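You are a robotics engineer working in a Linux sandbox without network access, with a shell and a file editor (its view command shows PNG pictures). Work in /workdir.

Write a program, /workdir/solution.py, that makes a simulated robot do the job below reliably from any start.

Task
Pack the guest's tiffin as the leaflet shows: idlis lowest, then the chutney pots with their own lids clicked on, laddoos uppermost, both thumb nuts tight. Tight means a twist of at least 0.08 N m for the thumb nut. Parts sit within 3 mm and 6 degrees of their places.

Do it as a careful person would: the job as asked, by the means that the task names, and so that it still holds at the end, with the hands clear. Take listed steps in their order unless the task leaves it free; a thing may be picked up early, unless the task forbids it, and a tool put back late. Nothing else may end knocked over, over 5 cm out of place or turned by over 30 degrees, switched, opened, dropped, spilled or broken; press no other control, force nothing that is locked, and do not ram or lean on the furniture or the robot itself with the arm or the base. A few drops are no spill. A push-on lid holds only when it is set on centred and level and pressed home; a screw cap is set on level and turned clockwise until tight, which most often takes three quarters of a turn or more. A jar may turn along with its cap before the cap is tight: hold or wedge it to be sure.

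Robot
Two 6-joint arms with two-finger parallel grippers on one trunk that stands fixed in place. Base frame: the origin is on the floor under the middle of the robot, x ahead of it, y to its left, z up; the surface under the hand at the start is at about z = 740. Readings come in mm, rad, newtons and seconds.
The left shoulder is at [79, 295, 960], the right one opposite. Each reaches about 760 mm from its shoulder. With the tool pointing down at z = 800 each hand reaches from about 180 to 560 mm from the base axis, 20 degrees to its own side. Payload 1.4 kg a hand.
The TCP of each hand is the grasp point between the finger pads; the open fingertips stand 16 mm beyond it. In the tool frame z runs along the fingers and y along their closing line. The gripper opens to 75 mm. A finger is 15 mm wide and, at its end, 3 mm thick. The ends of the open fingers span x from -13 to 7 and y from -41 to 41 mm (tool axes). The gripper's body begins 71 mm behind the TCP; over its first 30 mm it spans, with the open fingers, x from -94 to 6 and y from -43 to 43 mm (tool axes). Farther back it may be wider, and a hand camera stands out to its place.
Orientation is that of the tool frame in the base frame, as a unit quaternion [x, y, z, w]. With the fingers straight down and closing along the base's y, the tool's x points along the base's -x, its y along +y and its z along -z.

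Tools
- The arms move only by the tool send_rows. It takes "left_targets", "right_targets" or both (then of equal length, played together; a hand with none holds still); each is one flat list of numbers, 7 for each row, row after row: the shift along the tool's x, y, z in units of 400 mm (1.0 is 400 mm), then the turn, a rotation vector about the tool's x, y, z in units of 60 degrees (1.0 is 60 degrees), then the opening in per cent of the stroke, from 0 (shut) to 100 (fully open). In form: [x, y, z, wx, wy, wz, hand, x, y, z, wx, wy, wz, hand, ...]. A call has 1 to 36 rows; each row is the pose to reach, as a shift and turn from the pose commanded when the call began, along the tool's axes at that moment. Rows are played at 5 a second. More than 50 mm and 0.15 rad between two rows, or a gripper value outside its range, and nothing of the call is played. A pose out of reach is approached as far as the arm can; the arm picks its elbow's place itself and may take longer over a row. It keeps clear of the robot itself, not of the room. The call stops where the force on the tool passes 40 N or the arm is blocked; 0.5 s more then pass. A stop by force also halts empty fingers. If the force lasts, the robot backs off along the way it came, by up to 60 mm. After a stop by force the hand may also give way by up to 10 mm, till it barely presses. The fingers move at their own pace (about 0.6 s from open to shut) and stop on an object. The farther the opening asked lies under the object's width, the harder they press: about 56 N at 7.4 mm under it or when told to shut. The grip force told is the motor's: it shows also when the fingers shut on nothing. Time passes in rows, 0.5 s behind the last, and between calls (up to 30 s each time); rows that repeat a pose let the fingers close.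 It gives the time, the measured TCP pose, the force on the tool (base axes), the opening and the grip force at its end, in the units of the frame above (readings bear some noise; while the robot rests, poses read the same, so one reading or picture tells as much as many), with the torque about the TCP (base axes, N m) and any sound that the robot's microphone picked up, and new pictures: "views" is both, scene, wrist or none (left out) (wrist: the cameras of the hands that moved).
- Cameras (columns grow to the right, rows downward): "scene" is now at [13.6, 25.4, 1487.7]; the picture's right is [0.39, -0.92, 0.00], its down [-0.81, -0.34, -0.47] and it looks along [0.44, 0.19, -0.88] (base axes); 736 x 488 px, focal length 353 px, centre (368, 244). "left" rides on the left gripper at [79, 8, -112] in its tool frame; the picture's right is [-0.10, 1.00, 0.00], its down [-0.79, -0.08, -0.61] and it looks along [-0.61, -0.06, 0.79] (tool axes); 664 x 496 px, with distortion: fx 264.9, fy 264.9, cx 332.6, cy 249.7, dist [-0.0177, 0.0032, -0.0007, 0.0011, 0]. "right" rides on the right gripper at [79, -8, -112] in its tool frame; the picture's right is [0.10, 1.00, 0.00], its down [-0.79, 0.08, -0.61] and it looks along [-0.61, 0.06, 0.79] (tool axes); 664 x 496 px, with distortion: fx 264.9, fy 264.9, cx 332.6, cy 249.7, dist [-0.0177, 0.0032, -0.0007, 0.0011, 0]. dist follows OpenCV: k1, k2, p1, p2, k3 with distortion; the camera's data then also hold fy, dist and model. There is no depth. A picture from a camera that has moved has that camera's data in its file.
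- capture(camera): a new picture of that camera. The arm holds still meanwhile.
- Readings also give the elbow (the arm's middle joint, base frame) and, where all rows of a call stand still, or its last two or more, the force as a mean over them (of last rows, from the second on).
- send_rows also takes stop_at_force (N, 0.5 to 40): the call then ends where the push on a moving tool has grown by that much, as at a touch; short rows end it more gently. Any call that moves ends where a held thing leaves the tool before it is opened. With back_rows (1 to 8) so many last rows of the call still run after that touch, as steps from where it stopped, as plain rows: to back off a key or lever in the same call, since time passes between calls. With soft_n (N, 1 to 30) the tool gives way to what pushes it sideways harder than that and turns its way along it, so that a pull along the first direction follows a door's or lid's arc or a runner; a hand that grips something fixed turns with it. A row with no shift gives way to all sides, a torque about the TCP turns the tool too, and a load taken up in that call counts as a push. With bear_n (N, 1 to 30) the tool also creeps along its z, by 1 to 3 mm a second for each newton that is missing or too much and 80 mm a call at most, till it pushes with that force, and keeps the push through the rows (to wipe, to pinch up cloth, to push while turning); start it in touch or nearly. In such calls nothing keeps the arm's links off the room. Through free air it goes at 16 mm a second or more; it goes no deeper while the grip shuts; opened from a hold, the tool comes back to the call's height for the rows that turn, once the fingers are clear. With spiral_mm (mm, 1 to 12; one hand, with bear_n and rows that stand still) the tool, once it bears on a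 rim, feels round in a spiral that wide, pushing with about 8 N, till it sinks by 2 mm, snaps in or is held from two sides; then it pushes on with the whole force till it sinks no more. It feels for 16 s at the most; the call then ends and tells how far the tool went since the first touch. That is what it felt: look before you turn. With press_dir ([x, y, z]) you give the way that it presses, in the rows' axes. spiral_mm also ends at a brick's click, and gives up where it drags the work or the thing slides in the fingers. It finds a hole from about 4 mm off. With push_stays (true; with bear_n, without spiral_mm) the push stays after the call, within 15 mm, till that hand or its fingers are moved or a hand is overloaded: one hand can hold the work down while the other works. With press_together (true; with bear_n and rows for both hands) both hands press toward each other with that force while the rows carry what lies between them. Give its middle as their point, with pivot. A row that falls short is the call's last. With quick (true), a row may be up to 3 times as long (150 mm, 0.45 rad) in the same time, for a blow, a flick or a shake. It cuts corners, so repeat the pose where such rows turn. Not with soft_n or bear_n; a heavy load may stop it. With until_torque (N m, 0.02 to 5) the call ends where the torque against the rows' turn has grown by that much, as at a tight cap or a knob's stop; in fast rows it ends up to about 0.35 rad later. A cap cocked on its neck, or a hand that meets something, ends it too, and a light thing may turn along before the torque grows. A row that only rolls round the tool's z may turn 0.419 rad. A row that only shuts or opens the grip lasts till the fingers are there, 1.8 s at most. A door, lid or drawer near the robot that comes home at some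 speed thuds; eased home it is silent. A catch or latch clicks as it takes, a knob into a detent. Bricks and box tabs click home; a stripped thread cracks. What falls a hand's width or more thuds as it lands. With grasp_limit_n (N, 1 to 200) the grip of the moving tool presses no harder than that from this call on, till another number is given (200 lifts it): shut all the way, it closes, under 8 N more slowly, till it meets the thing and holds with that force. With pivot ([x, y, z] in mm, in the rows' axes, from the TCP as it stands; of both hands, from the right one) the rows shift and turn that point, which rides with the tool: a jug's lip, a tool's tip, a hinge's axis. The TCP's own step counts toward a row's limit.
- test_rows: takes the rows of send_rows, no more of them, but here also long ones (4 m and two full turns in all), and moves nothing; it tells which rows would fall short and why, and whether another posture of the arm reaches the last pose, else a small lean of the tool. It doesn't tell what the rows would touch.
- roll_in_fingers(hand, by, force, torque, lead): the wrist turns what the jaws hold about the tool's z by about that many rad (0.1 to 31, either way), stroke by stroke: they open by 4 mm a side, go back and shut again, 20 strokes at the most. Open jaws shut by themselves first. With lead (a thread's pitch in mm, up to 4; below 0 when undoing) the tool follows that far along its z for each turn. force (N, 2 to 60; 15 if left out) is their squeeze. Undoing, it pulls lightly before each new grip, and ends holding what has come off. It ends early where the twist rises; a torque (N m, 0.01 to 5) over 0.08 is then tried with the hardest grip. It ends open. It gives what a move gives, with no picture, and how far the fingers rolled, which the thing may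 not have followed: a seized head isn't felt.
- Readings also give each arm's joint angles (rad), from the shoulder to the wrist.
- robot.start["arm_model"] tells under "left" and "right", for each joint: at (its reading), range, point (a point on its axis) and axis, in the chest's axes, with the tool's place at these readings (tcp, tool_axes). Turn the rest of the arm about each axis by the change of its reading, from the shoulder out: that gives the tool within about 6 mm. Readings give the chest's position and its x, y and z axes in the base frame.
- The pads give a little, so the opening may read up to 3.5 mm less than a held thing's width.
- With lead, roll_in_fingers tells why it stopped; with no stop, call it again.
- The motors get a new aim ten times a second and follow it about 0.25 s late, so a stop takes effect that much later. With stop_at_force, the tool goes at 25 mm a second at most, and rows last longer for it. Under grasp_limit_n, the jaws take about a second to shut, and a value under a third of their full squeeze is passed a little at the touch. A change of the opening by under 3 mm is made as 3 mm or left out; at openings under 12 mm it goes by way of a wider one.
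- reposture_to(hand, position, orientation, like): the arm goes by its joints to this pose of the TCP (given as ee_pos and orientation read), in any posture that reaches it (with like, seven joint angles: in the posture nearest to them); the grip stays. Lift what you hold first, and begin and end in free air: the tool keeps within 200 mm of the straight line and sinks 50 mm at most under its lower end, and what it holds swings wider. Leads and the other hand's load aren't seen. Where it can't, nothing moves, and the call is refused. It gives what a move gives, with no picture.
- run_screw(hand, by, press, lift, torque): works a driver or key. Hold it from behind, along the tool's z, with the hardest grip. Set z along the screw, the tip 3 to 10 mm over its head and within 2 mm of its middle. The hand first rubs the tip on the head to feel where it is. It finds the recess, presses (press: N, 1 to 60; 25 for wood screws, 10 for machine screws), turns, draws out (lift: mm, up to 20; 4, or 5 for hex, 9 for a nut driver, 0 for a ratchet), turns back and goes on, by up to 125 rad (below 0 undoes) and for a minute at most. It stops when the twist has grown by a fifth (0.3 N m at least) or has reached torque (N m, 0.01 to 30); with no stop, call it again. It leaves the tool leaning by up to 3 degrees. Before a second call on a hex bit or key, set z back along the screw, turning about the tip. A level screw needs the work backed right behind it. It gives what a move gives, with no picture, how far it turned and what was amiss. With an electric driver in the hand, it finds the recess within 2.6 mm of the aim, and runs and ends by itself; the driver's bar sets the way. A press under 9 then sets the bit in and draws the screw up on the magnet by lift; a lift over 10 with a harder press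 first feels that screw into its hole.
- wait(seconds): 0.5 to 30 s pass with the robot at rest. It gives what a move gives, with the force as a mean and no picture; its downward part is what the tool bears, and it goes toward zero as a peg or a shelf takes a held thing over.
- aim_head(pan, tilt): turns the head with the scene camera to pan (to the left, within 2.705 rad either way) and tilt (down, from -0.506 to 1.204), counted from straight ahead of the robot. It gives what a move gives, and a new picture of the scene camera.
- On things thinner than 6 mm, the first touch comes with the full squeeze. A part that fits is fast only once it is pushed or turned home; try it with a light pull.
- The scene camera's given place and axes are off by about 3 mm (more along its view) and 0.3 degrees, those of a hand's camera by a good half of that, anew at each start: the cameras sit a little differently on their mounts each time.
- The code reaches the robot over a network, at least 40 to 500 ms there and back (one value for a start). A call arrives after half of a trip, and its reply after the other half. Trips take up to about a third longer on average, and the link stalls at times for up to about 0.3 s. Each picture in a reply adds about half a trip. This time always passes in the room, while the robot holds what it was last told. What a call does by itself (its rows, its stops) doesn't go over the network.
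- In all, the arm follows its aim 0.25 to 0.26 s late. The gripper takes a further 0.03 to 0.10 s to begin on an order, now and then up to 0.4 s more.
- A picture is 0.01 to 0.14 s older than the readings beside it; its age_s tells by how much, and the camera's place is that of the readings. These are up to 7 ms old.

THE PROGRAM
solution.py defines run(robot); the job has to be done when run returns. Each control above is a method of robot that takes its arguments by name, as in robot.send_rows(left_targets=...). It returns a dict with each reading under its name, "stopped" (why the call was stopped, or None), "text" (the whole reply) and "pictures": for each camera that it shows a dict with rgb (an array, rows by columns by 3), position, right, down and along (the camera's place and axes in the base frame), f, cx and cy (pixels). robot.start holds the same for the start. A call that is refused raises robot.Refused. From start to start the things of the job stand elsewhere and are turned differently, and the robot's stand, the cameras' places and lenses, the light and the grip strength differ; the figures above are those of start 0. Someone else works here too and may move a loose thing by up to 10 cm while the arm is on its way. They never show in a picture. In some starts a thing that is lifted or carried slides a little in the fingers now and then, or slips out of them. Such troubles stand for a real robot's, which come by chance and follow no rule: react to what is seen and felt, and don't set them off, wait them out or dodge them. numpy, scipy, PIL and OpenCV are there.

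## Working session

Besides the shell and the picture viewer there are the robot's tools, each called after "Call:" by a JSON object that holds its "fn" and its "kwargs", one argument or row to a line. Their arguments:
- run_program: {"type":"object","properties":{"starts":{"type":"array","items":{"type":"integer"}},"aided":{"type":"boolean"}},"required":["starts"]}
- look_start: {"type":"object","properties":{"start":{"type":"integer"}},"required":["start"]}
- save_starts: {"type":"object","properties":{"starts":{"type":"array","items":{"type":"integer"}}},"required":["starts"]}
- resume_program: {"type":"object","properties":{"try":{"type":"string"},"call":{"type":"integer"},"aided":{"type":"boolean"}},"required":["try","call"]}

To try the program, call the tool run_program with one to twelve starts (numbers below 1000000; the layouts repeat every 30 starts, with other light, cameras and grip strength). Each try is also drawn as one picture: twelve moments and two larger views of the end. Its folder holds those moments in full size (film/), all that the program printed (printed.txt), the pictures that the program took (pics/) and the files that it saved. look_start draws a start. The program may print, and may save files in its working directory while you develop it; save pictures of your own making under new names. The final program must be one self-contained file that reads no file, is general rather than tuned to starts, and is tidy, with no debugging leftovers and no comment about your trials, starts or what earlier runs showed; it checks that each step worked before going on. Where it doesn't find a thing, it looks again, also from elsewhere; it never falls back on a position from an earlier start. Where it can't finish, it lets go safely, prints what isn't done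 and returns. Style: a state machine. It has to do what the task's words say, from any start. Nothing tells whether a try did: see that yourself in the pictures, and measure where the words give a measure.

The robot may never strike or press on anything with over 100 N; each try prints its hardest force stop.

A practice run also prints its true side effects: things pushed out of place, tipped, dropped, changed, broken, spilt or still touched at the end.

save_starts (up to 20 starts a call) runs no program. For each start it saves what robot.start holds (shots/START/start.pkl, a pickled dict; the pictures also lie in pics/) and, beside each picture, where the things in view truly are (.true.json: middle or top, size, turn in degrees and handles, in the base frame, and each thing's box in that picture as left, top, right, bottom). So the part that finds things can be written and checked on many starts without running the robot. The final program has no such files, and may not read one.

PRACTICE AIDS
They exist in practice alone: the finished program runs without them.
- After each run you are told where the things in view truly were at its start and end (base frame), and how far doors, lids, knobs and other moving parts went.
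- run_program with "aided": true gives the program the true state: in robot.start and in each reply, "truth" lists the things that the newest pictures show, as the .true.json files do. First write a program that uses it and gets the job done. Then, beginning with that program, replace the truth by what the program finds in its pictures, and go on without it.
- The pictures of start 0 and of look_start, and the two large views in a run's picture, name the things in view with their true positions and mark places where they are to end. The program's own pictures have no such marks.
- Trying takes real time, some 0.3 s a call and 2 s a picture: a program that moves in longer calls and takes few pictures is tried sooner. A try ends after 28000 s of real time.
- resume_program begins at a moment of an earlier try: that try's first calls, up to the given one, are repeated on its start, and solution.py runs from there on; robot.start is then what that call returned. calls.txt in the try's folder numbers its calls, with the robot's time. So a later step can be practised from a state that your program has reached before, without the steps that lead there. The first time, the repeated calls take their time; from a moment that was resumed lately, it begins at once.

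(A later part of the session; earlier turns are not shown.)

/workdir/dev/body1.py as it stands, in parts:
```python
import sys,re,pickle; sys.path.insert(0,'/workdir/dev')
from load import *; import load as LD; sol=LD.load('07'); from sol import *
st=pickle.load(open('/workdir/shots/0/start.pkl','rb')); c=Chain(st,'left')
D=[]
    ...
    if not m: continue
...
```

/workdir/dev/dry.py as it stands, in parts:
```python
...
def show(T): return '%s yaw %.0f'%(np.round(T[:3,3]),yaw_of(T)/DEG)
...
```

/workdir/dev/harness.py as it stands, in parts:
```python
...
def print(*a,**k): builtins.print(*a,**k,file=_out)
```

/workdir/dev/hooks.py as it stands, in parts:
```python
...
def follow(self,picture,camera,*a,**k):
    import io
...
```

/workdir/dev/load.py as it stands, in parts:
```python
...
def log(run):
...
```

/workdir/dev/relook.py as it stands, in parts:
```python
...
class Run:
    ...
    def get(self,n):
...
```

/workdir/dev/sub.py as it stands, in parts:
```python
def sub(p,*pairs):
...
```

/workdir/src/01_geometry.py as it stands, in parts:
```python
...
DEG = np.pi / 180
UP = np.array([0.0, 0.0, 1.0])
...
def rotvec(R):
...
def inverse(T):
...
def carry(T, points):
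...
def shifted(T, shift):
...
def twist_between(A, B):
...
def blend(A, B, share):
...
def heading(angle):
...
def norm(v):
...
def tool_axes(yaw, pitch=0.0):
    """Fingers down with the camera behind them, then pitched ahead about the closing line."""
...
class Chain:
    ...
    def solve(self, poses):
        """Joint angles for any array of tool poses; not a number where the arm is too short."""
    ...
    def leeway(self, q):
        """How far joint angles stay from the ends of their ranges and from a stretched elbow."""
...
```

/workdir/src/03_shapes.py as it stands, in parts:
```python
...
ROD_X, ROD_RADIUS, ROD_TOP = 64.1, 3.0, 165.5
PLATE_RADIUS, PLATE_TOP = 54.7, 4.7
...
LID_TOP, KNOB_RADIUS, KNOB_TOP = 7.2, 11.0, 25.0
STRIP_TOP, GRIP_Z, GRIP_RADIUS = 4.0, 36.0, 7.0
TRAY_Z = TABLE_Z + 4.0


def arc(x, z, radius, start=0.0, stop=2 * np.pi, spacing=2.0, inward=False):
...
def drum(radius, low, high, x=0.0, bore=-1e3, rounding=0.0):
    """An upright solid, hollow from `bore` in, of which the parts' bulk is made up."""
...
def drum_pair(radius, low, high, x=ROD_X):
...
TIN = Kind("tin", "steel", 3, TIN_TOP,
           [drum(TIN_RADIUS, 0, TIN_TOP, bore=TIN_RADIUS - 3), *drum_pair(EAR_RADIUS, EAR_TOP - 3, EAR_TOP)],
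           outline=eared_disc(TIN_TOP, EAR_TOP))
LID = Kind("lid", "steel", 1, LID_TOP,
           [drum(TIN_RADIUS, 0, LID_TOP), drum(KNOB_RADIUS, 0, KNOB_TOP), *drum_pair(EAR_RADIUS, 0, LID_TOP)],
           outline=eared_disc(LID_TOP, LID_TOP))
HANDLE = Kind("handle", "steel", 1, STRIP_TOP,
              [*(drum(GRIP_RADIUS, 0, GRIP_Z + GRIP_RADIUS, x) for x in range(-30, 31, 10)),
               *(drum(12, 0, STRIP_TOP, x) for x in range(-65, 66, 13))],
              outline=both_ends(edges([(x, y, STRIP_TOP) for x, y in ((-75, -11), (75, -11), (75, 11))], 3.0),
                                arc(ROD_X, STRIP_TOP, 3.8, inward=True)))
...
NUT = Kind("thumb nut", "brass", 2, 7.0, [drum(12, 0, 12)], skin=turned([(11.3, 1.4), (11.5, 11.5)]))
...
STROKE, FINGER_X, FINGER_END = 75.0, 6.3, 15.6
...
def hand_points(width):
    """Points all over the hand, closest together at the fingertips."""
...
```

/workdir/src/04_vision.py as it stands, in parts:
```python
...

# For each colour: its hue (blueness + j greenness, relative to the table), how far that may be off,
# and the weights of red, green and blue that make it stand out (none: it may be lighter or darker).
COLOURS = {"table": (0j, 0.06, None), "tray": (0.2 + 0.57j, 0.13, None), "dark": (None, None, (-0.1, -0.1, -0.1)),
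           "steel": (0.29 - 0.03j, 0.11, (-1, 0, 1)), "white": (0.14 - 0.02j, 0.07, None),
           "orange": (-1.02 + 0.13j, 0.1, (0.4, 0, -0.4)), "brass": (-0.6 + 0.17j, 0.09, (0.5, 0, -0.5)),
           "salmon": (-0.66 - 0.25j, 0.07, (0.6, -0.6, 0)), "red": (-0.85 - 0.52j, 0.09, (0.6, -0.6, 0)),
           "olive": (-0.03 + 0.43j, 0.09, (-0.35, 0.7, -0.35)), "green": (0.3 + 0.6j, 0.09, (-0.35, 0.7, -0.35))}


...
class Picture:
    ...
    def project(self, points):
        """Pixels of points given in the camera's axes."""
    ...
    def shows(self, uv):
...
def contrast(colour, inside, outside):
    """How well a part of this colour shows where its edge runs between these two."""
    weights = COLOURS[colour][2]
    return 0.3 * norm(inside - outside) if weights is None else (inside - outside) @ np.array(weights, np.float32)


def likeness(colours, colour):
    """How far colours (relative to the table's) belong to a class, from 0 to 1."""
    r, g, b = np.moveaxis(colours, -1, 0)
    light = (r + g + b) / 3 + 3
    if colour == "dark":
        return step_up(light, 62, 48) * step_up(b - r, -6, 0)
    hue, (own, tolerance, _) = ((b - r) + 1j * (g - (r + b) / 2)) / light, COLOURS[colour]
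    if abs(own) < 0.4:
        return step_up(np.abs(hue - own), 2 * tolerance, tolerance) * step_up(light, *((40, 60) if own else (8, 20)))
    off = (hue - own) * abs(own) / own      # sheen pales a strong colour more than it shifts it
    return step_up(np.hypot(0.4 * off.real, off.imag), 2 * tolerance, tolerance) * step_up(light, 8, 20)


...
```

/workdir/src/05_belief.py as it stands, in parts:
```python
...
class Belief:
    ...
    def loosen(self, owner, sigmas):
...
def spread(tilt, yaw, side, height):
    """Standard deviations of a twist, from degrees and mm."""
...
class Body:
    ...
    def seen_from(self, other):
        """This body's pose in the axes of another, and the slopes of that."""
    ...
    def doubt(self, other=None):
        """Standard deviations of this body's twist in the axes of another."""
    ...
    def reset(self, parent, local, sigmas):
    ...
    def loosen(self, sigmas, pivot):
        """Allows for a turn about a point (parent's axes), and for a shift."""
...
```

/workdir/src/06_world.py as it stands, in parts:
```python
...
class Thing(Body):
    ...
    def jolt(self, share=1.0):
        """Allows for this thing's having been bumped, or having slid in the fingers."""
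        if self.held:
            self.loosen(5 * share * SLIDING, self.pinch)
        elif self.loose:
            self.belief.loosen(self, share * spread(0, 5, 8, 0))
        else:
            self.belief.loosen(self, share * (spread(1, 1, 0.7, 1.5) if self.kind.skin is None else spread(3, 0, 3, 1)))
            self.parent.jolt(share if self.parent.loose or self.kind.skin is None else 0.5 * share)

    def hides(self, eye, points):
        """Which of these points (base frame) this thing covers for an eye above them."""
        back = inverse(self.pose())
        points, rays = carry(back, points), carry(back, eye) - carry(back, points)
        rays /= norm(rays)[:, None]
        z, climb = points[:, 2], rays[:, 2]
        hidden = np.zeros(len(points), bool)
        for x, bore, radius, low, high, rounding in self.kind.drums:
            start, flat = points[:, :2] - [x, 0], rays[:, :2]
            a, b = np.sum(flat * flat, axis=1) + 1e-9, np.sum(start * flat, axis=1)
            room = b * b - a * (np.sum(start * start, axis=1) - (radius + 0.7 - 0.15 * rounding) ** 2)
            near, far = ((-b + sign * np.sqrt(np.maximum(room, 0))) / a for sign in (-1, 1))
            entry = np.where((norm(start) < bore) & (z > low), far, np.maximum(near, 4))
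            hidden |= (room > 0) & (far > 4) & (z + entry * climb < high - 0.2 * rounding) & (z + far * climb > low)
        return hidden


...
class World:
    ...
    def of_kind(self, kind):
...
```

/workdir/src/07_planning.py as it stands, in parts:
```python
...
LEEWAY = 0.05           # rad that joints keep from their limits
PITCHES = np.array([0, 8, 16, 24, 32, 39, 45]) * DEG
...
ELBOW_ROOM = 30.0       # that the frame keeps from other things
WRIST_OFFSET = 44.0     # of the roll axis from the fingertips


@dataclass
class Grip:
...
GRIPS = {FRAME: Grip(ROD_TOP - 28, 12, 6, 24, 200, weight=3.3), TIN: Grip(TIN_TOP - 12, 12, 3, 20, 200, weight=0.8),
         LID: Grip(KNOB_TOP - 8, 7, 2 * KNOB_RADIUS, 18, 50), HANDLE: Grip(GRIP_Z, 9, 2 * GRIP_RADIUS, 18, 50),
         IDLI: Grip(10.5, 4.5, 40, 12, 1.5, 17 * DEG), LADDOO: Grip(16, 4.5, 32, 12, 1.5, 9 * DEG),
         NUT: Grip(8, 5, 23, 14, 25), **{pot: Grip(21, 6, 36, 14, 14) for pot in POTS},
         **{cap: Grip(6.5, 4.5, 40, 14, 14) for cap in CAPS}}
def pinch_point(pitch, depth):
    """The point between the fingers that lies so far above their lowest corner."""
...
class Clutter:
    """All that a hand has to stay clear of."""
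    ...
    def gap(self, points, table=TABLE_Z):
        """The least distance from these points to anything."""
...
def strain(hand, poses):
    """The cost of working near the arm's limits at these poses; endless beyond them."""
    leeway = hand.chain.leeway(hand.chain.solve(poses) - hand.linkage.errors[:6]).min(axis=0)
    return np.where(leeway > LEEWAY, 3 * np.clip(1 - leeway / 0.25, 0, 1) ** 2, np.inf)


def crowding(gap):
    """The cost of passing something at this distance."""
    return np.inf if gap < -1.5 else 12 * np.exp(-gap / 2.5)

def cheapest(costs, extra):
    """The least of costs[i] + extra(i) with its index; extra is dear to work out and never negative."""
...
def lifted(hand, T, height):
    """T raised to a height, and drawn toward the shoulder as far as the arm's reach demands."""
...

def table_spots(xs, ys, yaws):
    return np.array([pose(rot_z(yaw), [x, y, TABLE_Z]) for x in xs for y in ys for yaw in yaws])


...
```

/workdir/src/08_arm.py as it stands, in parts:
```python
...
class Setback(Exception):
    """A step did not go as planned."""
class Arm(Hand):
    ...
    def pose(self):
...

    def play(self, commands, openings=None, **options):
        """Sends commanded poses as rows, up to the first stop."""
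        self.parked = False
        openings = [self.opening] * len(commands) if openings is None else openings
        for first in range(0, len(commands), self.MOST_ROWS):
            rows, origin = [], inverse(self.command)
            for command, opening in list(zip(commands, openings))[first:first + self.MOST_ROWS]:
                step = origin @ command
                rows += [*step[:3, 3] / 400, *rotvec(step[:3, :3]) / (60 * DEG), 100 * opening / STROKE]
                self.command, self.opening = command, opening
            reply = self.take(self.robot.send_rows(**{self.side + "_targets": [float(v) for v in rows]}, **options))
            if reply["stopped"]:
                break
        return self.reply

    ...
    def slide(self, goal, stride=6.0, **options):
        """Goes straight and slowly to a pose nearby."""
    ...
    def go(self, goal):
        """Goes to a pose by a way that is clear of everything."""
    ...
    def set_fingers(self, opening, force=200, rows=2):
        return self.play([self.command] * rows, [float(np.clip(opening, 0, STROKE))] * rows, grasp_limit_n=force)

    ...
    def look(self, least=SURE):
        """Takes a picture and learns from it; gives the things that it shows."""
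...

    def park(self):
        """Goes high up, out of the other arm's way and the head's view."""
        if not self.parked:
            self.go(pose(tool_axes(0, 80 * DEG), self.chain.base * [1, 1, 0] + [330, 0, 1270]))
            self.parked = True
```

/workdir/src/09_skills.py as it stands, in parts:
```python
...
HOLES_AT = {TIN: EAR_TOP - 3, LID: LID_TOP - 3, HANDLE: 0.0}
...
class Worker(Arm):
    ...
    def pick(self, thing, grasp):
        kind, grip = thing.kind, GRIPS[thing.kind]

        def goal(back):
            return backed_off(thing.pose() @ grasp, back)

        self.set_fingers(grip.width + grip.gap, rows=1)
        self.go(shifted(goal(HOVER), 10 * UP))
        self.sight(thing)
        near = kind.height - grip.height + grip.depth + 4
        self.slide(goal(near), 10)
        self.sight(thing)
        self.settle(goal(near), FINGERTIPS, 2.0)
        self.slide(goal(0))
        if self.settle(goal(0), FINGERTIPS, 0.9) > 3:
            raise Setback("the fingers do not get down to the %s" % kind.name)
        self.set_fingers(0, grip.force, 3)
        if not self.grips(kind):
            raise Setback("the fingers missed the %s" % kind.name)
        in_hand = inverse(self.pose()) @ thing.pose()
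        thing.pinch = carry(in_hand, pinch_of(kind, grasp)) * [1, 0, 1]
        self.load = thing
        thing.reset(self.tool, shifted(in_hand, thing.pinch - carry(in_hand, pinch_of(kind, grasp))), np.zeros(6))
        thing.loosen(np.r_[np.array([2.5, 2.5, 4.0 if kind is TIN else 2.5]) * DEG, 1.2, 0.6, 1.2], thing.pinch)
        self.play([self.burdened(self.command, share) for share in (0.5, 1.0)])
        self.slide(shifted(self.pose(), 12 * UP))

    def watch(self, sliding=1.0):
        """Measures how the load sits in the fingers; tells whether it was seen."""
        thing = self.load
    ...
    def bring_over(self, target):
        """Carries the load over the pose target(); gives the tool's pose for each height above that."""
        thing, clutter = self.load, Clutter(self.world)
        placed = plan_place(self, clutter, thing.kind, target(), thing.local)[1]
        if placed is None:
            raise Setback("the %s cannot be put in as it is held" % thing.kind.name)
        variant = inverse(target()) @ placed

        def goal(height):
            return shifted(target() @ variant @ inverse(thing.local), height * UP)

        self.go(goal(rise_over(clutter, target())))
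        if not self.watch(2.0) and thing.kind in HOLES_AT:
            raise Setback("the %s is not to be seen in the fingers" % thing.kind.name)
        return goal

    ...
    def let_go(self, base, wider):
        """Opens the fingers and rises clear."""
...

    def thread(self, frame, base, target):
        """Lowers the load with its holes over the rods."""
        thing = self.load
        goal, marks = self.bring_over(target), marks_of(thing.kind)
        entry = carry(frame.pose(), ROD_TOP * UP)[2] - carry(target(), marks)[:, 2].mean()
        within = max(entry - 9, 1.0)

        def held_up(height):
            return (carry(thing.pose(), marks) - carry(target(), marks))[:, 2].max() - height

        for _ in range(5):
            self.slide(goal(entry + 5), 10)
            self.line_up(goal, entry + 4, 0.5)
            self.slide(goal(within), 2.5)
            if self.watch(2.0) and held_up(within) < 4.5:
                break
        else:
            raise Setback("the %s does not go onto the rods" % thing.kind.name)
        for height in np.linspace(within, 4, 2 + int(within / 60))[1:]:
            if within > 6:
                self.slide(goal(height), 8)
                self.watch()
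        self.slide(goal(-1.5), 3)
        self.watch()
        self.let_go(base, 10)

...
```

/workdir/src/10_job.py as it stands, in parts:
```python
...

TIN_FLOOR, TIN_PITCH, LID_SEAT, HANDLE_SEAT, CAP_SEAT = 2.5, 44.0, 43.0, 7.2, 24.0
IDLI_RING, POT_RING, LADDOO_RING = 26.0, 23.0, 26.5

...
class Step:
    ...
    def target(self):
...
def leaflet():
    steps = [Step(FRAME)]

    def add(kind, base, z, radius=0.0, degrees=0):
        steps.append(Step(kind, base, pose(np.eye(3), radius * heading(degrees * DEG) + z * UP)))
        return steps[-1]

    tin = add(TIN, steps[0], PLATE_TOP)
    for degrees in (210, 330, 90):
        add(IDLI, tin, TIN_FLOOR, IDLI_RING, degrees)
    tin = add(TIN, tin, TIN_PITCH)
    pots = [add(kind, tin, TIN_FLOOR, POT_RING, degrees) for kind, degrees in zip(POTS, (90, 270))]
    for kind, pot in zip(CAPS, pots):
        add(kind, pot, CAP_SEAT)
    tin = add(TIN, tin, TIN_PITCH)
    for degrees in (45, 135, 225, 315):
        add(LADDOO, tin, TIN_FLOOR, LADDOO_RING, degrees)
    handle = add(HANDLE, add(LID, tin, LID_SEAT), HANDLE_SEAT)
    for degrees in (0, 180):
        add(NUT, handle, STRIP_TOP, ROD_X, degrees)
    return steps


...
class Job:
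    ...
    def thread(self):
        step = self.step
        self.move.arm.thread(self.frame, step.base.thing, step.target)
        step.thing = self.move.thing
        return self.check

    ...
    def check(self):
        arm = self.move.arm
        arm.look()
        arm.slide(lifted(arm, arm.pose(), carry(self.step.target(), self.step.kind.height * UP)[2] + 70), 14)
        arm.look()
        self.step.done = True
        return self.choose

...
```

View /tmp/m.png

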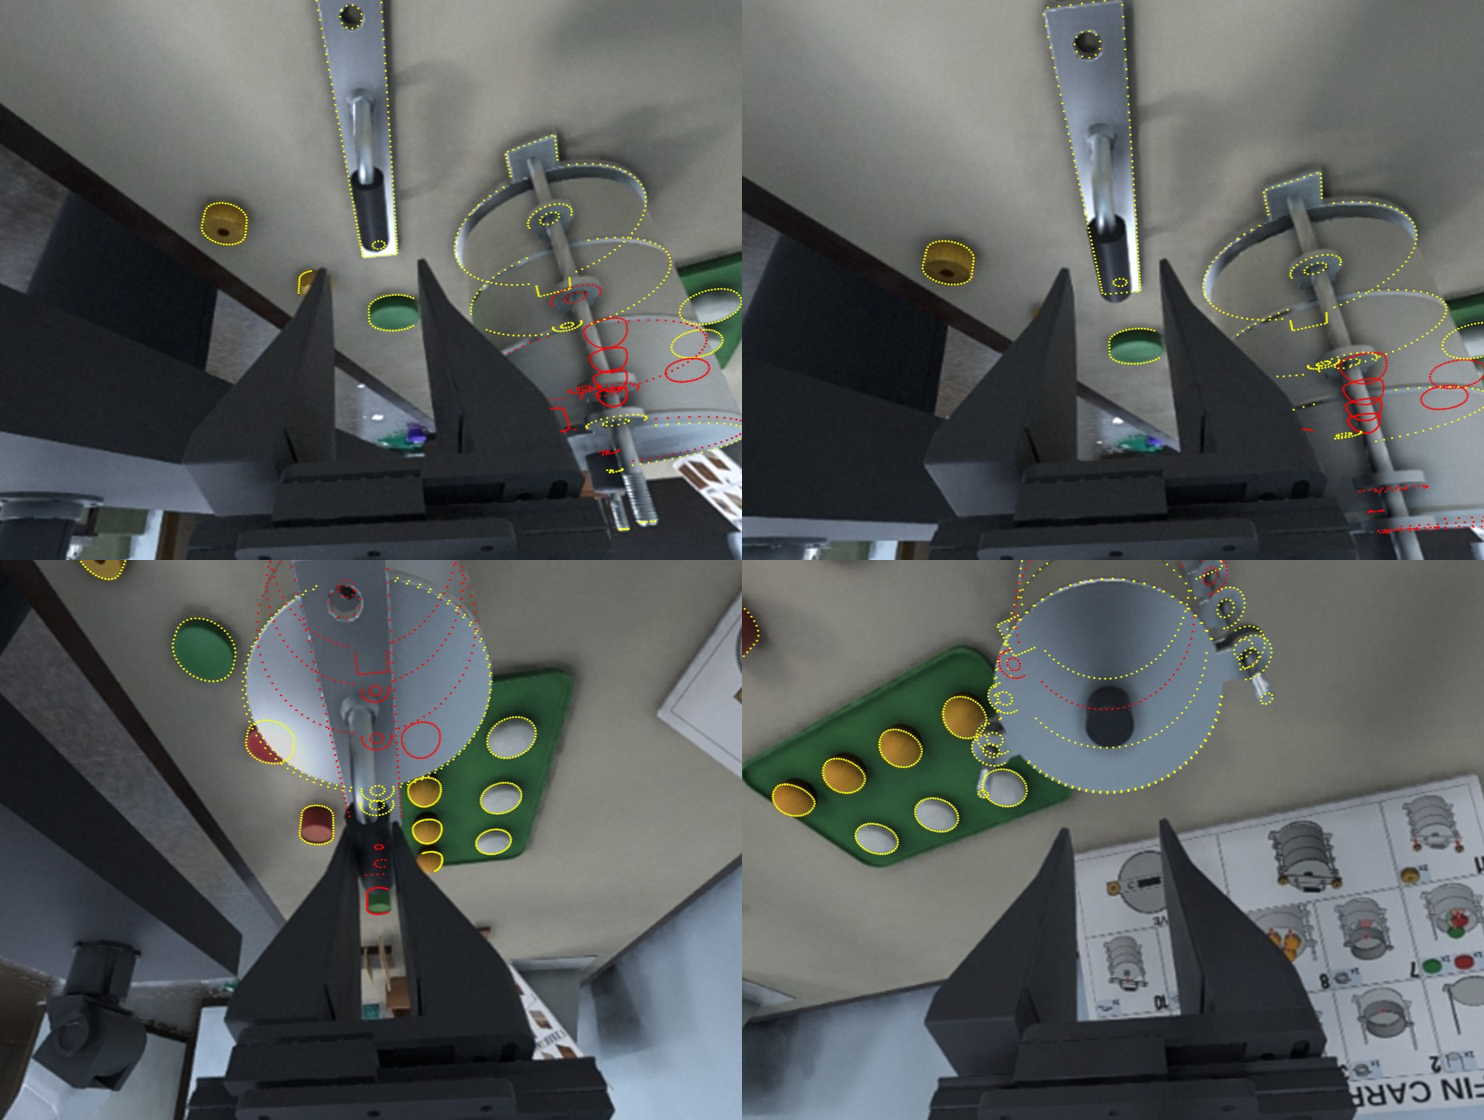

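```bash
cd /workdir; export OMP_NUM_THREADS=1; cat > /tmp/h2.py <<'E'
import sys; sys.path.insert(0,'/workdir/dev')
from relook import *
for run in ('016_start21','016_start2','016_start7'):
  R=Run(run)
  for n in sorted(R.looks)[2:]:
    w,cam,p,r=R.get(n)
    Z=w.of_kind(HANDLE)[0].seen_from(cam)[0]
    uv=p.project(carry(Z,[[0,0,20]]))
    side=abs((Z[:3,3]/norm(Z[:3,3]))@Z[:3,1])
    if p.shows(uv)[0] and norm(Z[:3,3])<400: print(run,n,round(norm(Z[:3,3])),round(side,2),end=' | ')
E
python3 /tmp/h2.py
```

```text
016_start21 12 357 0.14 | 016_start21 17 390 0.27 | 016_start21 36 198 0.26 | 016_start21 57 264 0.03 | 016_start21 59 250 0.04 | 016_start21 67 284 0.02 | 016_start21 105 138 0.25 | 016_start21 107 134 0.25 | 016_start21 155 371 0.61 | 016_start21 157 357 0.62 | 016_start21 231 222 0.04 | 016_start21 233 191 0.05 | 016_start21 245 168 0.05 | 016_start2 12 365 0.59 | 016_start2 23 398 0.57 | 016_start2 30 228 0.03 | 016_start2 32 192 0.03 | 016_start2 42 174 0.04 | 016_start2 44 171 0.04 | 016_start2 49 193 0.03 | 016_start2 197 147 0.03 | 016_start2 199 112 0.13 | 016_start2 217 398 0.1 | 016_start2 220 396 0.1 | 016_start2 233 294 0.09 | 016_start2 292 194 0.26 | 016_start2 294 167 0.19 | 016_start7 12 366 0.04 | 016_start7 17 380 0.13 | 016_start7 23 388 0.07 | 016_start7 29 223 0.04 | 016_start7 31 189 0.04 | 016_start7 38 169 0.04 | 016_start7 40 168 0.05 | 016_start7 47 187 0.05 | 
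```

```bash
cd /workdir; export OMP_NUM_THREADS=1; cat > /tmp/h1.py <<'E'
import sys; sys.path.insert(0,'/workdir/dev')
from relook import *
R=Run('016_start21'); ims=[]
for n,s in ((157,7),(36,3.5)):
        w,cam,p,r=R.get(n); hs=w.of_kind(HANDLE)
        w.follow(p,cam); Z=hs[0].seen_from(cam)[0]; uv=p.project(carry(Z,[[0,0,20]]))[0]
        im=cv2.resize(np.clip(p.rgb*130/np.percentile(p.rgb,70),0,255).astype(np.uint8),None,fx=s,fy=s,interpolation=cv2.INTER_CUBIC)
        for x in (-40,-30,-20,20,30,40):
            for z in (4,20,36):
                a=p.project(carry(Z,[[x,0,z]]))[0]; cv2.circle(im,tuple(((a+.5)*s).astype(int)),3,(255,0,0),-1)
        c=((uv+.5)*s).astype(int); ims.append(np.pad(im,((350,350),(350,350),(0,0)))[c[1]:c[1]+700,c[0]:c[0]+700])
cv2.imwrite('/tmp/m2.png',np.hstack(ims)[:,:,::-1]); print('ok')
E
python3 /tmp/h1.py
```

```text
ok
```

View /tmp/m2.png

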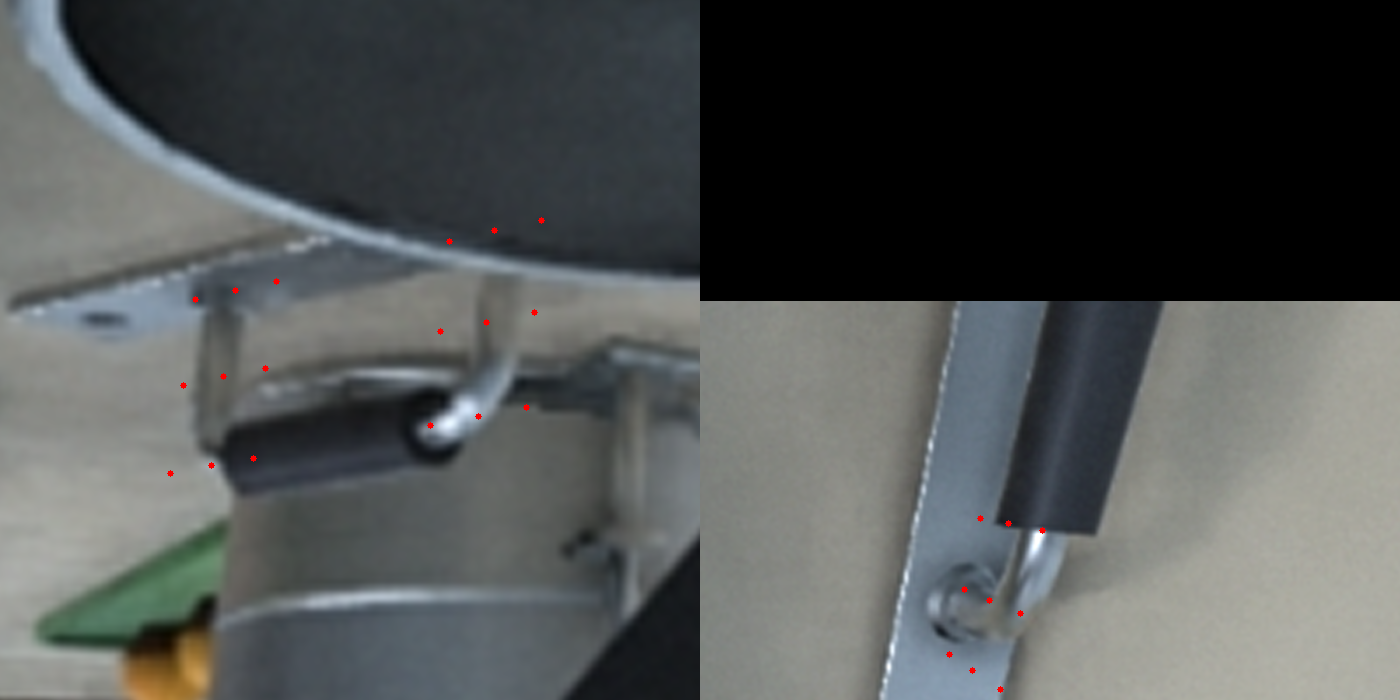

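```bash
cd /workdir; export OMP_NUM_THREADS=1; sed -n '/^#230 == choose/,$p' runs/016_start2/out.txt | cut -c1-170 | head -60; cat > /tmp/f1.py <<'E'
import sys; sys.path.insert(0,'/workdir/dev')
from load import *
import numpy as np
L=log(sys.argv[1]); a,b=map(int,sys.argv[2:4]); side=sys.argv[4]
for n in range(a,b):
    name,kw,r=L[n]; print(n,name,len(kw.get(side+'_targets',[]))//7,r[side+'_ee_pos'],r[side+'_ft_force'],r[side+'_ft_torque'],r[side+'_width'],r['stopped'])
print(L[b-1][2]['text'])
E
cat dev/load.py
```

```text
#230 == choose step 5 green pot lid
   plan left green pot lid [278.4  -5.2 740.3] yaw 1.7 tilt 0.2 pitch 0 to [351.1 172.7 814.7] yaw 59.6 tilt 2.2 1.2s
#230 == fetch step 5 green pot lid
    #231 fingers 54.0 -> 53.9  F 0.0
  #233 look 10 green pot lid 0.71/1.00 [278.4  -5.2 740.3] yaw 1.8 tilt 0.2
  #235 look 8 green pot lid 0.88/1.00 [278.4  -5.1 740.3] yaw 1.7 tilt 0.2
    settle 1.7 -> 1.7 (0)
    settle 0.6 -> 0.6 (0)
    #237 fingers 0.0 -> 40.9  F 10.7
#239 == put_in step 5 green pot lid
  #241 look 14 green pot lid 0.90/0.65 [350.4 172.2 921.2] yaw 69.5 tilt 2.8 inhand [ 1.1  0.5 -0.  -0.  -0.1  0.7]
  #243 look 14 green pot lid 0.90/0.65 [350.6 173.4 845.6] yaw 69.9 tilt 2.0 inhand [-1.3 -0.2 -0.  -0.1  0.2 -0.1]
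    settle 10.4 -> 0.6 (3)
  #247 look 11 green pot lid 0.87/0.65 [359.4 167.  845.8] yaw 68.8 tilt 9.3 inhand [-0.8 -0.2  0.  -0.   0.  -0.1]
  #249 look 11 green pot lid 0.74/0.65 [358.  166.6 823.3] yaw 69.1 tilt 10.1 inhand [-0.1 -0.  -0.  -0.1 -0.   0.1]
    settle 2.1 -> 2.6 (5)
  #255 look 12 green pot lid 0.68/0.65 [362.1 167.7 821. ] yaw 70.1 tilt 9.9 inhand [-0.4  0.1  0.   0.1  0.  -0.2]
    settle 2.8 -> 1.3 (5)
  #261 look 13 green pot lid 0.74/0.65 [359.9 165.7 821.6] yaw 69.5 tilt 9.9 inhand [-0.2  0.4  0.   0.3 -0.1 -0.3]
    settle 2.3 -> 1.4 (5)
    settle 2.0 -> 1.9 (3)
    #272 fingers 45.6 -> 45.6  F 0.0
#273 == click_on step 5 green pot lid
  #274 look 11 green pot lid 0.80/0.85 [359.9 168.5 817.3] yaw 60.3 tilt 18.1
    #276 fingers 0.0 -> 0.0  F 43.4
  #277 look 14 green pot lid 0.80/0.83 [362.4 166.5 817.1] yaw 62.5 tilt 15.9
    settle 1.1 -> 0.5 (1)
#285 == check step 5 green pot lid
  #286 look 12 green pot lid 0.74/0.81 [362.9 166.  816.6] yaw 62.2 tilt 15.8
  #288 look 15 green pot lid 0.94/1.00 [362.6 166.2 816.9] yaw 62.4 tilt 15.5
   RESULT green pot lid [ 0.5 -1.3 23.7] yaw 0.6 tilt 9.9 off [ 0.5 -1.3 -0.3]
#288 == choose step 6 red pot lid
   plan left red pot lid [201.5 -63.1 740.1] yaw -0.3 tilt 0.1 pitch 45 to [391.2 148.8 814.9] yaw 59.7 tilt 1.0 0.6s
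#288 == fetch step 6 red pot lid
    #289 fingers 54.0 -> 54.2  F 0.0
  #292 look 3 red pot lid 0.96/1.00 [201.5 -63.  740.2] yaw -0.5 tilt 0.1
  #294 look 3 red pot lid 0.92/1.00 [201.4 -63.  740.2] yaw -0.1 tilt 0.1
    settle 2.5 -> 1.4 (1)
    settle 1.4 -> 0.8 (5)
    #302 fingers 0.0 -> 41.2  F 10.3
#304 == put_in step 6 red pot lid
  #307 look 12 red pot lid 1.00/0.75 [396.7 148.3 927.7] yaw 129.7 tilt 0.7 inhand [-0.   0.6  0.  -0.9 -0.1  1.2]
  #309 look 10 red pot lid 1.00/0.75 [392.3 150.9 846.6] yaw 130.3 tilt 0.7 inhand [-0.1 -0.2  0.1 -0.5  0.1  0.6]
    settle 2.9 -> 0.9 (5)
  #315 look 10 red pot lid 1.00/0.75 [391.2 147.4 844.8] yaw 129.7 tilt 1.0 inhand [ 0.1 -0.2 -0.1 -0.2 -0.   0.4]
    settle 1.1 -> 0.6 (3)
  #319 look 10 red pot lid 1.00/0.75 [391.  148.6 844.4] yaw 129.6 tilt 0.7 inhand [-0.  -0.2  0.  -0.2  0.   0.3]
  #321 look 9 red pot lid 0.81/0.75 [395.8 147.6 827. ] yaw 129.7 tilt 1.0 inhand [-0.1  0.1 -0.   0.   0.1  0.2]
    settle 6.0 -> 1.8 (5)
  #327 look 9 red pot lid 0.74/0.40 [393.9 148.9 821.4] yaw 130.4 tilt 0.8 inhand [-0.1 -0.1 -0.3 -0.9  0.1 -0.3]
    settle 3.6 -> 0.8 (2)
  #330 look 9 red pot lid 0.78/0.38 [391.3 148.8 821.5] yaw 129.6 tilt 0.8 inhand [ 0.1 -0.5  0.2 -0.2 -0.2 -0.3]
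    settle 1.2 -> 0.6 (1)
    settle 3.9 -> 5.8 (3)
    #337 fingers 45.3 -> 45.3  F 0.0
#338 == click_on step 6 red pot lid
  #339 look 10 red pot lid UNSEEN [382.8 151.5 807. ] yaw 59.9 tilt 2.8
    #341 fingers 0.0 -> 0.9  F 0.0
  #342 look 13 red pot lid UNSEEN [382.8 151.6 807. ] yaw 59.9 tilt 2.8
    settle 4.9 -> 3.5 (5)
import glob,pickle,sys
import numpy as np
np.set_printoptions(precision=2,suppress=True,linewidth=170)
def load(upto='99'):
    g={'__name__':'sol'}
    import types
    m=types.ModuleType('sol'); sys.modules['sol']=m
    for f in sorted(glob.glob('/workdir/src/*.py')):
        if f.split('/')[-1][:2]<=upto: exec(compile(open(f).read(),f,'exec'),m.__dict__)
    return m
def readT(r,s):
    from scipy.spatial.transform import Rotation
    T=np.eye(4); T[:3,:3]=Rotation.from_quat(r[s+'_orientation']).as_matrix(); T[:3,3]=r[s+'_ee_pos']; return T
def log(run):
    import cv2
    L=pickle.load(open(f'/workdir/runs/{run}/log.pkl','rb'))
    for n,k,r in L:
        for p in r.get('pictures',{}).values():
            if isinstance(p['rgb'],bytes): p['rgb']=cv2.imdecode(np.frombuffer(p['rgb'],np.uint8),1)
    return L
```

```bash
cd /workdir; export OMP_NUM_THREADS=1; python3 dev/body1.py | cut -c1-140 | awk 'NR%2==1' | head -70
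```

```text
-150 yaw -179 p 0 x 260 hand min x 165 at z 857 mygap  15 mid [ 216. -151.  816.] wrist [ 229. -188.  922.]
-150 yaw -144 p24 x 251 hand min x 174 at z 836 mygap  24 mid [ 238. -159.  829.] wrist [ 291. -169.  929.]
-150 yaw -109 p24 x 244 hand min x 181 at z 836 mygap  31 mid [ 239. -165.  829.] wrist [ 269. -158.  938.]
-150 yaw  -69 p24 x 234 hand min x 156 at z 1011 mygap  12 mid [ 240. -165.  829.] wrist [ 237. -158.  942.]
-150 yaw  -29 p24 x 289 hand min x 154 at z 835 mygap   4 mid [ 303. -158.  829.] wrist [ 281. -170.  939.]
-150 yaw    6 p24 x 307 hand min x 163 at z 835 mygap  13 mid [ 323. -148.  829.] wrist [ 297. -188.  932.]
-150 yaw   41 p 0 x 208 hand min x 119 at z 886 mygap -31 mid [ 241. -121.  816.] wrist [ 257. -158.  922.]
0 yaw -135 p 0 x 274 hand min x 177 at z 857 mygap  27 mid [243. -31. 816.] wrist [262. -65. 922.]
0 yaw -135 p45 x 227 hand min x 174 at z 853 mygap  24 mid [235.   8. 830.] wrist [316.  32. 905.]
0 yaw -100 p24 x 238 hand min x 183 at z 836 mygap  33 mid [235. -16. 829.] wrist [264.  -4. 938.]
0 yaw  -60 p 0 x 223 hand min x 155 at z 886 mygap   5 mid [245. -38. 816.] wrist [264. -73. 922.]
0 yaw  -60 p45 x 242 hand min x 109 at z 953 mygap -16 mid [236.  10. 830.] wrist [214.  51. 933.]
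0 yaw  -20 p24 x 299 hand min x 158 at z 835 mygap   8 mid [314.  -6. 829.] wrist [295. -20. 940.]
0 yaw   15 p 0 x 185 hand min x  84 at z 886 mygap -66 mid [228.  11. 816.] wrist [247. -23. 922.]
0 yaw   15 p45 x 318 hand min x 115 at z 953 mygap  -2 mid [307.  -3. 830.] wrist [252. -55. 914.]
0 yaw   50 p24 x 273 hand min x 163 at z 835 mygap  13 mid [283.  12. 829.] wrist [275. -54. 920.]
120 yaw -122 p 0 x 267 hand min x 181 at z 857 mygap  31 mid [244.  83. 816.] wrist [269.  52. 922.]
120 yaw -122 p45 x 231 hand min x 177 at z 853 mygap  27 mid [237. 130. 830.] wrist [312. 176. 901.]
120 yaw  -87 p24 x 229 hand min x 182 at z 1011 mygap  33 mid [230. 104. 829.] wrist [255. 122. 938.]
120 yaw  -47 p 0 x 214 hand min x 130 at z 886 mygap -20 mid [244.  88. 816.] wrist [270.  58. 922.]
120 yaw  -47 p45 x 271 hand min x 105 at z 953 mygap -10 mid [263. 128. 830.] wrist [234. 166. 932.]
120 yaw   -7 p24 x 307 hand min x 163 at z 835 mygap  13 mid [323. 118. 829.] wrist [308. 100. 940.]
120 yaw   28 p 0 x 199 hand min x 102 at z 886 mygap -48 mid [238. 141. 816.] wrist [267. 115. 922.]
120 yaw   28 p45 x 309 hand min x 114 at z 953 mygap  -6 mid [299. 115. 830.] wrist [257.  48. 911.]
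120 yaw   63 p24 x 246 hand min x 158 at z 1011 mygap  12 mid [253. 134. 829.] wrist [259.  66. 919.]
300 yaw  -75 p 0 x 228 hand min x 180 at z 886 mygap  30 mid [239. 257. 816.] wrist [278. 248. 922.]
300 yaw  -75 p45 x 238 hand min x 148 at z 953 mygap   7 mid [235. 311. 830.] wrist [250. 402. 896.]
300 yaw  -40 p24 x 275 hand min x 151 at z 835 mygap   1 mid [287. 290. 829.] wrist [292. 321. 938.]
300 yaw   -0 p 0 x 206 hand min x 108 at z 886 mygap -42 mid [250. 300. 816.] wrist [289. 300. 922.]
300 yaw   -0 p45 x 318 hand min x 119 at z 953 mygap   3 mid [307. 300. 830.] wrist [259. 300. 933.]
300 yaw   40 p24 x 287 hand min x 163 at z 835 mygap  13 mid [299. 310. 829.] wrist [303. 279. 938.]
300 yaw   75 p 0 x 227 hand min x 179 at z 886 mygap  29 mid [238. 342. 816.] wrist [277. 352. 922.]
300 yaw   75 p45 x 239 hand min x 149 at z 953 mygap   7 mid [236. 289. 830.] wrist [250. 198. 896.]
450 yaw  -69 p 0 x 225 hand min x 168 at z 886 mygap  18 mid [241. 409. 816.] wrist [275. 429. 922.]
450 yaw  -34 p24 x 225 hand min x  94 at z 835 mygap -56 mid [238. 441. 829.] wrist [228. 495. 928.]
450 yaw    1 p 0 x 170 hand min x  71 at z 886 mygap -75 mid [214. 451. 816.] wrist [242. 479. 922.]
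450 yaw    1 p45 x 235 hand min x  35 at z 953 mygap -77 mid [224. 450. 830.] wrist [166. 478. 923.]
450 yaw   41 p24 x 284 hand min x 162 at z 835 mygap  12 mid [296. 460. 829.] wrist [294. 451. 942.]
450 yaw   81 p 0 x 135 hand min x  90 at z 803 mygap -60 mid [142. 494. 816.] wrist [157. 530. 922.]
450 yaw   81 p45 x 235 hand min x 166 at z 953 mygap  18 mid [233. 439. 830.] wrist [255. 377. 922.]
450 yaw  116 p24 x 225 hand min x 157 at z 836 mygap   7 mid [218. 464. 829.] wrist [269. 448. 929.]
450 yaw  151 p 0 x 265 hand min x 162 at z 857 mygap  12 mid [226. 471. 816.] wrist [254. 499. 922.]
```

```bash
cd /workdir; cat dev/sub.py; cat > /tmp/e.py <<'E'
import sys; sys.path.insert(0,'/workdir/dev')
from sub import sub
sub('src/04_vision.py',
('''# For each colour: its hue (blueness + j greenness, relative to the table), how far that may be off,
# and the weights of red, green and blue that make it stand out (none: it may be lighter or darker).
COLOURS = {"table": (0j, 0.06, None), "tray": (0.2 + 0.57j, 0.13, None), "dark": (None, None, (-0.1, -0.1, -0.1)),
           "steel": (0.29 - 0.03j, 0.11, (-1, 0, 1)), "white": (0.14 - 0.02j, 0.07, None),
           "orange": (-1.02 + 0.13j, 0.1, (0.4, 0, -0.4)), "brass": (-0.6 + 0.17j, 0.09, (0.5, 0, -0.5)),
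           "salmon": (-0.66 - 0.25j, 0.07, (0.6, -0.6, 0)), "red": (-0.85 - 0.52j, 0.09, (0.6, -0.6, 0)),
           "olive": (-0.03 + 0.43j, 0.09, (-0.35, 0.7, -0.35)), "green": (0.3 + 0.6j, 0.09, (-0.35, 0.7, -0.35))}
''','''# For each colour: its hue (blueness + j greenness, relative to the table) and how far that may be off.
HUES = {"table": (0j, 0.06), "tray": (0.2 + 0.57j, 0.13), "steel": (0.29 - 0.03j, 0.11), "white": (0.14 - 0.02j, 0.07),
        "orange": (-1.02 + 0.13j, 0.1), "brass": (-0.6 + 0.17j, 0.09), "salmon": (-0.66 - 0.25j, 0.07),
        "red": (-0.85 - 0.52j, 0.09), "olive": (-0.03 + 0.43j, 0.09), "green": (0.3 + 0.6j, 0.09)}
# The weights of red, green and blue that make its edges stand out, and that of an edge of any sort.
EDGES = {"dark": (-0.1, -0.1, -0.1, 0), "steel": (-1, 0, 1, 0.1), "white": (0, 0, 0, 0.3),
         "orange": (0.4, 0, -0.4, 0.1), "brass": (0.5, 0, -0.5, 0.1),
         "salmon": (0.6, -0.6, 0, 0.18), "red": (0.6, -0.6, 0, 0.18),
         "olive": (-0.35, 0.7, -0.35, 0.18), "green": (-0.35, 0.7, -0.35, 0.18)}
'''),
('''    weights = COLOURS[colour][2]
    return 0.3 * norm(inside - outside) if weights is None else (inside - outside) @ np.array(weights, np.float32)
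''','''    *weights, plain = EDGES[colour]
    return np.maximum((inside - outside) @ np.array(weights, np.float32), plain * norm(inside - outside))
'''),
('hue, (own, tolerance, _) = ((b - r) + 1j * (g - (r + b) / 2)) / light, COLOURS[colour]','hue, (own, tolerance) = ((b - r) + 1j * (g - (r + b) / 2)) / light, HUES[colour]'))
sub('src/03_shapes.py',
('''STRIP_TOP, GRIP_Z, GRIP_RADIUS = 4.0, 36.0, 7.0
''','''STRIP_TOP, GRIP_Z, GRIP_RADIUS = 4.0, 36.0, 7.0
# Heights at which a part comes to rest, above the foot of the one that bears it.
TIN_FLOOR, TIN_PITCH, LID_SEAT, CAP_SEAT = 4.0, 40.0, 40.5, 24.0
'''),
('''[*(drum(GRIP_RADIUS, 0, GRIP_Z + GRIP_RADIUS, x) for x in range(-30, 31, 10)),
''','''[*(drum(GRIP_RADIUS, 0, GRIP_Z + GRIP_RADIUS, x) for x in range(-16, 17, 8)),
               *drum_pair(4, 0, GRIP_Z + 3, 26), *drum_pair(4, 0, GRIP_Z, 32),
'''))
sub('src/06_world.py',
('''        else:
            self.belief.loosen(self, share * (spread(1, 1, 0.7, 1.5) if self.kind.skin is None else spread(3, 0, 3, 1)))
            self.parent.jolt(share if self.parent.loose or self.kind.skin is None else 0.5 * share)
''','''        else:
            self.belief.loosen(self, share * (spread(0, 0.3, 0.3, 0) if self.kind.skin is None else spread(0, 0, 3, 0)))
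            self.parent.jolt(share if self.kind.skin is None else 0.5 * share)
'''))
sub('src/07_planning.py',
('''    leeway = hand.chain.leeway(hand.chain.solve(poses) - hand.linkage.errors[:6]).min(axis=0)
    return np.where(leeway > LEEWAY, 3 * np.clip(1 - leeway / 0.25, 0, 1) ** 2, np.inf)
''','''    leeway = hand.chain.leeway(hand.chain.solve(poses) - hand.linkage.errors[:6]).min(axis=0)
    allowed = leeway > LEEWAY
    for point, least_x, least_z in KEEP_OFF:
        x, _, z, _ = np.moveaxis(poses @ np.r_[point, 1], -1, 0)
        allowed &= np.all((x > least_x) | (z > least_z), axis=0)
    return np.where(allowed, 3 * np.clip(1 - leeway / 0.25, 0, 1) ** 2, np.inf)
'''),
('''WRIST_OFFSET = 44.0     # of the roll axis from the fingertips
''','''WRIST_OFFSET = 44.0     # of the roll axis from the fingertips
# The robot keeps these points of the tool ahead of its stand or above it: point, least x, least z.
KEEP_OFF = (((-WRIST_OFFSET, 0, -60), 250, 1020), ((98, 0, -125), 172, 960))
'''),
('''def table_spots(''','''def plan_view_of(hand, clutter, point):
    """A pose from which the hand's camera looks steeply down on a point."""
    poses, costs = [], []
    for yaw, pitch, way in itertools.product(np.arange(0, 360, 20) * DEG, PITCHES[:4], (170, 210, 250, 290, 330)):
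        R, slant = tool_axes(yaw, pitch), pitch + 12 * DEG
        eye = point + way * (np.cos(slant) * UP - np.sin(slant) * heading(yaw))
        poses.append(pose(R, eye - R @ hand.camera.local[:3, 3]))
        costs.append(pitch / (10 * DEG) + way / 80 + norm(twist_between(hand.pose(), poses[-1])[:3]))
    points = hand_points(round(hand.width))
    cost, index = cheapest(costs + strain(hand, np.array([poses])),
                           lambda i: crowding(clutter.gap(carry(poses[i], points)) - 10))
    return poses[index] if np.isfinite(cost) else None


def astride(foot, yaw):
    """The tool's pose for turning a nut."""
    R, grip = tool_axes(yaw), GRIPS[NUT]
    return pose(R, foot + grip.height * UP - R @ pinch_point(0, grip.depth))


def plan_stroke(hand, clutter, seat):
    """The yaws, in clockwise order, through which a hand can turn a nut all the way down to its seat."""
    yaws = np.arange(360, 0, -10) * DEG
    tools = np.array([[astride(seat + height * UP, yaw) for yaw in yaws] for height in (0, 25)])
    points = hand_points(GRIPS[NUT].width + GRIPS[NUT].gap)
    clear = [np.isfinite(cost) and clutter.gap(carry(tool, points)) > 2
             for tool, cost in zip(tools[0], strain(hand, tools))]
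    runs = [list(run) for free, run in itertools.groupby(range(2 * len(yaws)), lambda i: clear[i % len(yaws)]) if free]
    return yaws[0] - 10 * DEG * np.array(max(runs, key=len, default=[]))


def table_spots('''))
sub('src/08_arm.py',
('''        openings = [self.opening] * len(commands) if openings is None else openings
        for first in range(0, len(commands), self.MOST_ROWS):
            rows, origin = [], inverse(self.command)
            for command, opening in list(zip(commands, openings))[first:first + self.MOST_ROWS]:
                step = origin @ command
                rows += [*step[:3, 3] / 400, *rotvec(step[:3, :3]) / (60 * DEG), 100 * opening / STROKE]
                self.command, self.opening = command, opening
            reply''','''        self.opening = self.opening if opening is None else float(np.clip(opening, 0, STROKE))
        path = [self.command]
        for command in commands:
            twist = twist_between(path[-1], command)
            count = int(max(norm(twist[3:]) / 45, norm(twist[:3]) / 0.14)) + 1
            path += [blend(path[-1], command, (k + 1) / count) for k in range(count)]
        for first in range(1, len(path), self.MOST_ROWS):
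            rows, origin = [], inverse(self.command)
            for self.command in path[first:first + self.MOST_ROWS]:
                step = origin @ self.command
                rows += [*step[:3, 3] / 400, *rotvec(step[:3, :3]) / (60 * DEG), 100 * self.opening / STROKE]
            reply'''),
('def play(self, commands, openings=None, **options):','def play(self, commands, opening=None, **options):'),
('self.play([self.command] * rows, [float(np.clip(opening, 0, STROKE))] * rows, grasp_limit_n=force)','self.play([self.command] * rows, opening, grasp_limit_n=force)'),
('''    def park(self):''','''    def inspect(self, thing):
        """Looks down on a thing from close above; tells whether it was seen."""
        view = plan_view_of(self, Clutter(self.world), carry(thing.pose(), thing.kind.height * UP))
        if view is not None:
            self.go(view)
        return thing in self.look()

    def park(self):'''))
sub('src/10_job.py',
('''TIN_FLOOR, TIN_PITCH, LID_SEAT, HANDLE_SEAT, CAP_SEAT = 2.5, 44.0, 43.0, 7.2, 24.0
''',''),
('''    tin = add(TIN, steps[0], PLATE_TOP)''','''    frame, levels = steps[0], PLATE_TOP + np.cumsum([0, TIN_PITCH, TIN_PITCH, LID_SEAT, KNOB_TOP, STRIP_TOP])
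    tin = add(TIN, frame, levels[0])'''),
('''    tin = add(TIN, tin, TIN_PITCH)
    pots''','''    tin = add(TIN, frame, levels[1])
    pots'''),
('''    tin = add(TIN, tin, TIN_PITCH)
    for''','''    tin = add(TIN, frame, levels[2])
    for'''),
('''    handle = add(HANDLE, add(LID, tin, LID_SEAT), HANDLE_SEAT)
''','''    add(LID, frame, levels[3])
    add(HANDLE, frame, levels[4])
'''),
('add(NUT, handle, STRIP_TOP, ROD_X, degrees)','add(NUT, frame, levels[5], ROD_X, degrees)'),
('''        arm = self.move.arm
        arm.look()
        arm.slide(lifted(arm, arm.pose(), carry(self.step.target(), self.step.kind.height * UP)[2] + 70), 14)
        arm.look()
        self.step.done = True
''','''        arm, step = self.move.arm, self.step
        arm.look()
        arm.inspect(step.thing)
        if step.base:
            print('   SEEN', show(step.thing.local), twist_between(step.place, step.thing.local)[3:].round(1), step.thing.doubt(step.base.thing)[3:].round(1))
            step.thing.seat(step.place)
        step.done = True
'''),
('self.move.arm.thread(self.frame, step.base.thing, step.target)','self.move.arm.thread(self.frame, step.target)'))
sub('src/06_world.py',
('''    def hides(self, eye''','''    def seat(self, place):
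        """Takes it that this thing rests level at the height of its place, and on the rods if it has holes."""
        if self.kind.skin is None:
            self.reset(self.parent, place, spread(0.15, 0.4, 0.5, 0.3))
        else:
            self.reset(self.parent, pose(np.eye(3), [*self.local[:2, 3], place[2, 3]]), spread(0.2, 0, 1.0, 0.4))

    def hides(self, eye'''))
sub('src/09_skills.py',
('''        self.slide(shifted(self.pose(), 12 * UP))

''','''        self.slide(shifted(self.pose(), 12 * UP))
        self.watch()

'''),
('''        if not self.watch(2.0) and thing.kind in HOLES_AT:
            raise Setback("the %s is not to be seen in the fingers" % thing.kind.name)
''','''        self.watch(2.0)
'''),
('def thread(self, frame, base, target):','def thread(self, frame, target):'),
('''            if self.watch(2.0) and held_up(within) < 4.5:''','''            self.watch(1.0)
            if held_up(within) < 5.5:'''),
('''        self.let_go(base, 10)''','''        self.let_go(frame, 10)'''))
E
python3 /tmp/e.py; grep -n COLOURS -r src dev | head
```

```text
def sub(p,*pairs):
    p='/workdir/'+p; s=open(p).read()
    for a,b in pairs:
        assert s.count(a)==1,(p,a,s.count(a))
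        s=s.replace(a,b)
    open(p,'w').write(s)
dev/edge1.py:5:        w=COLOURS[colour][2]; d=inside-outside
```

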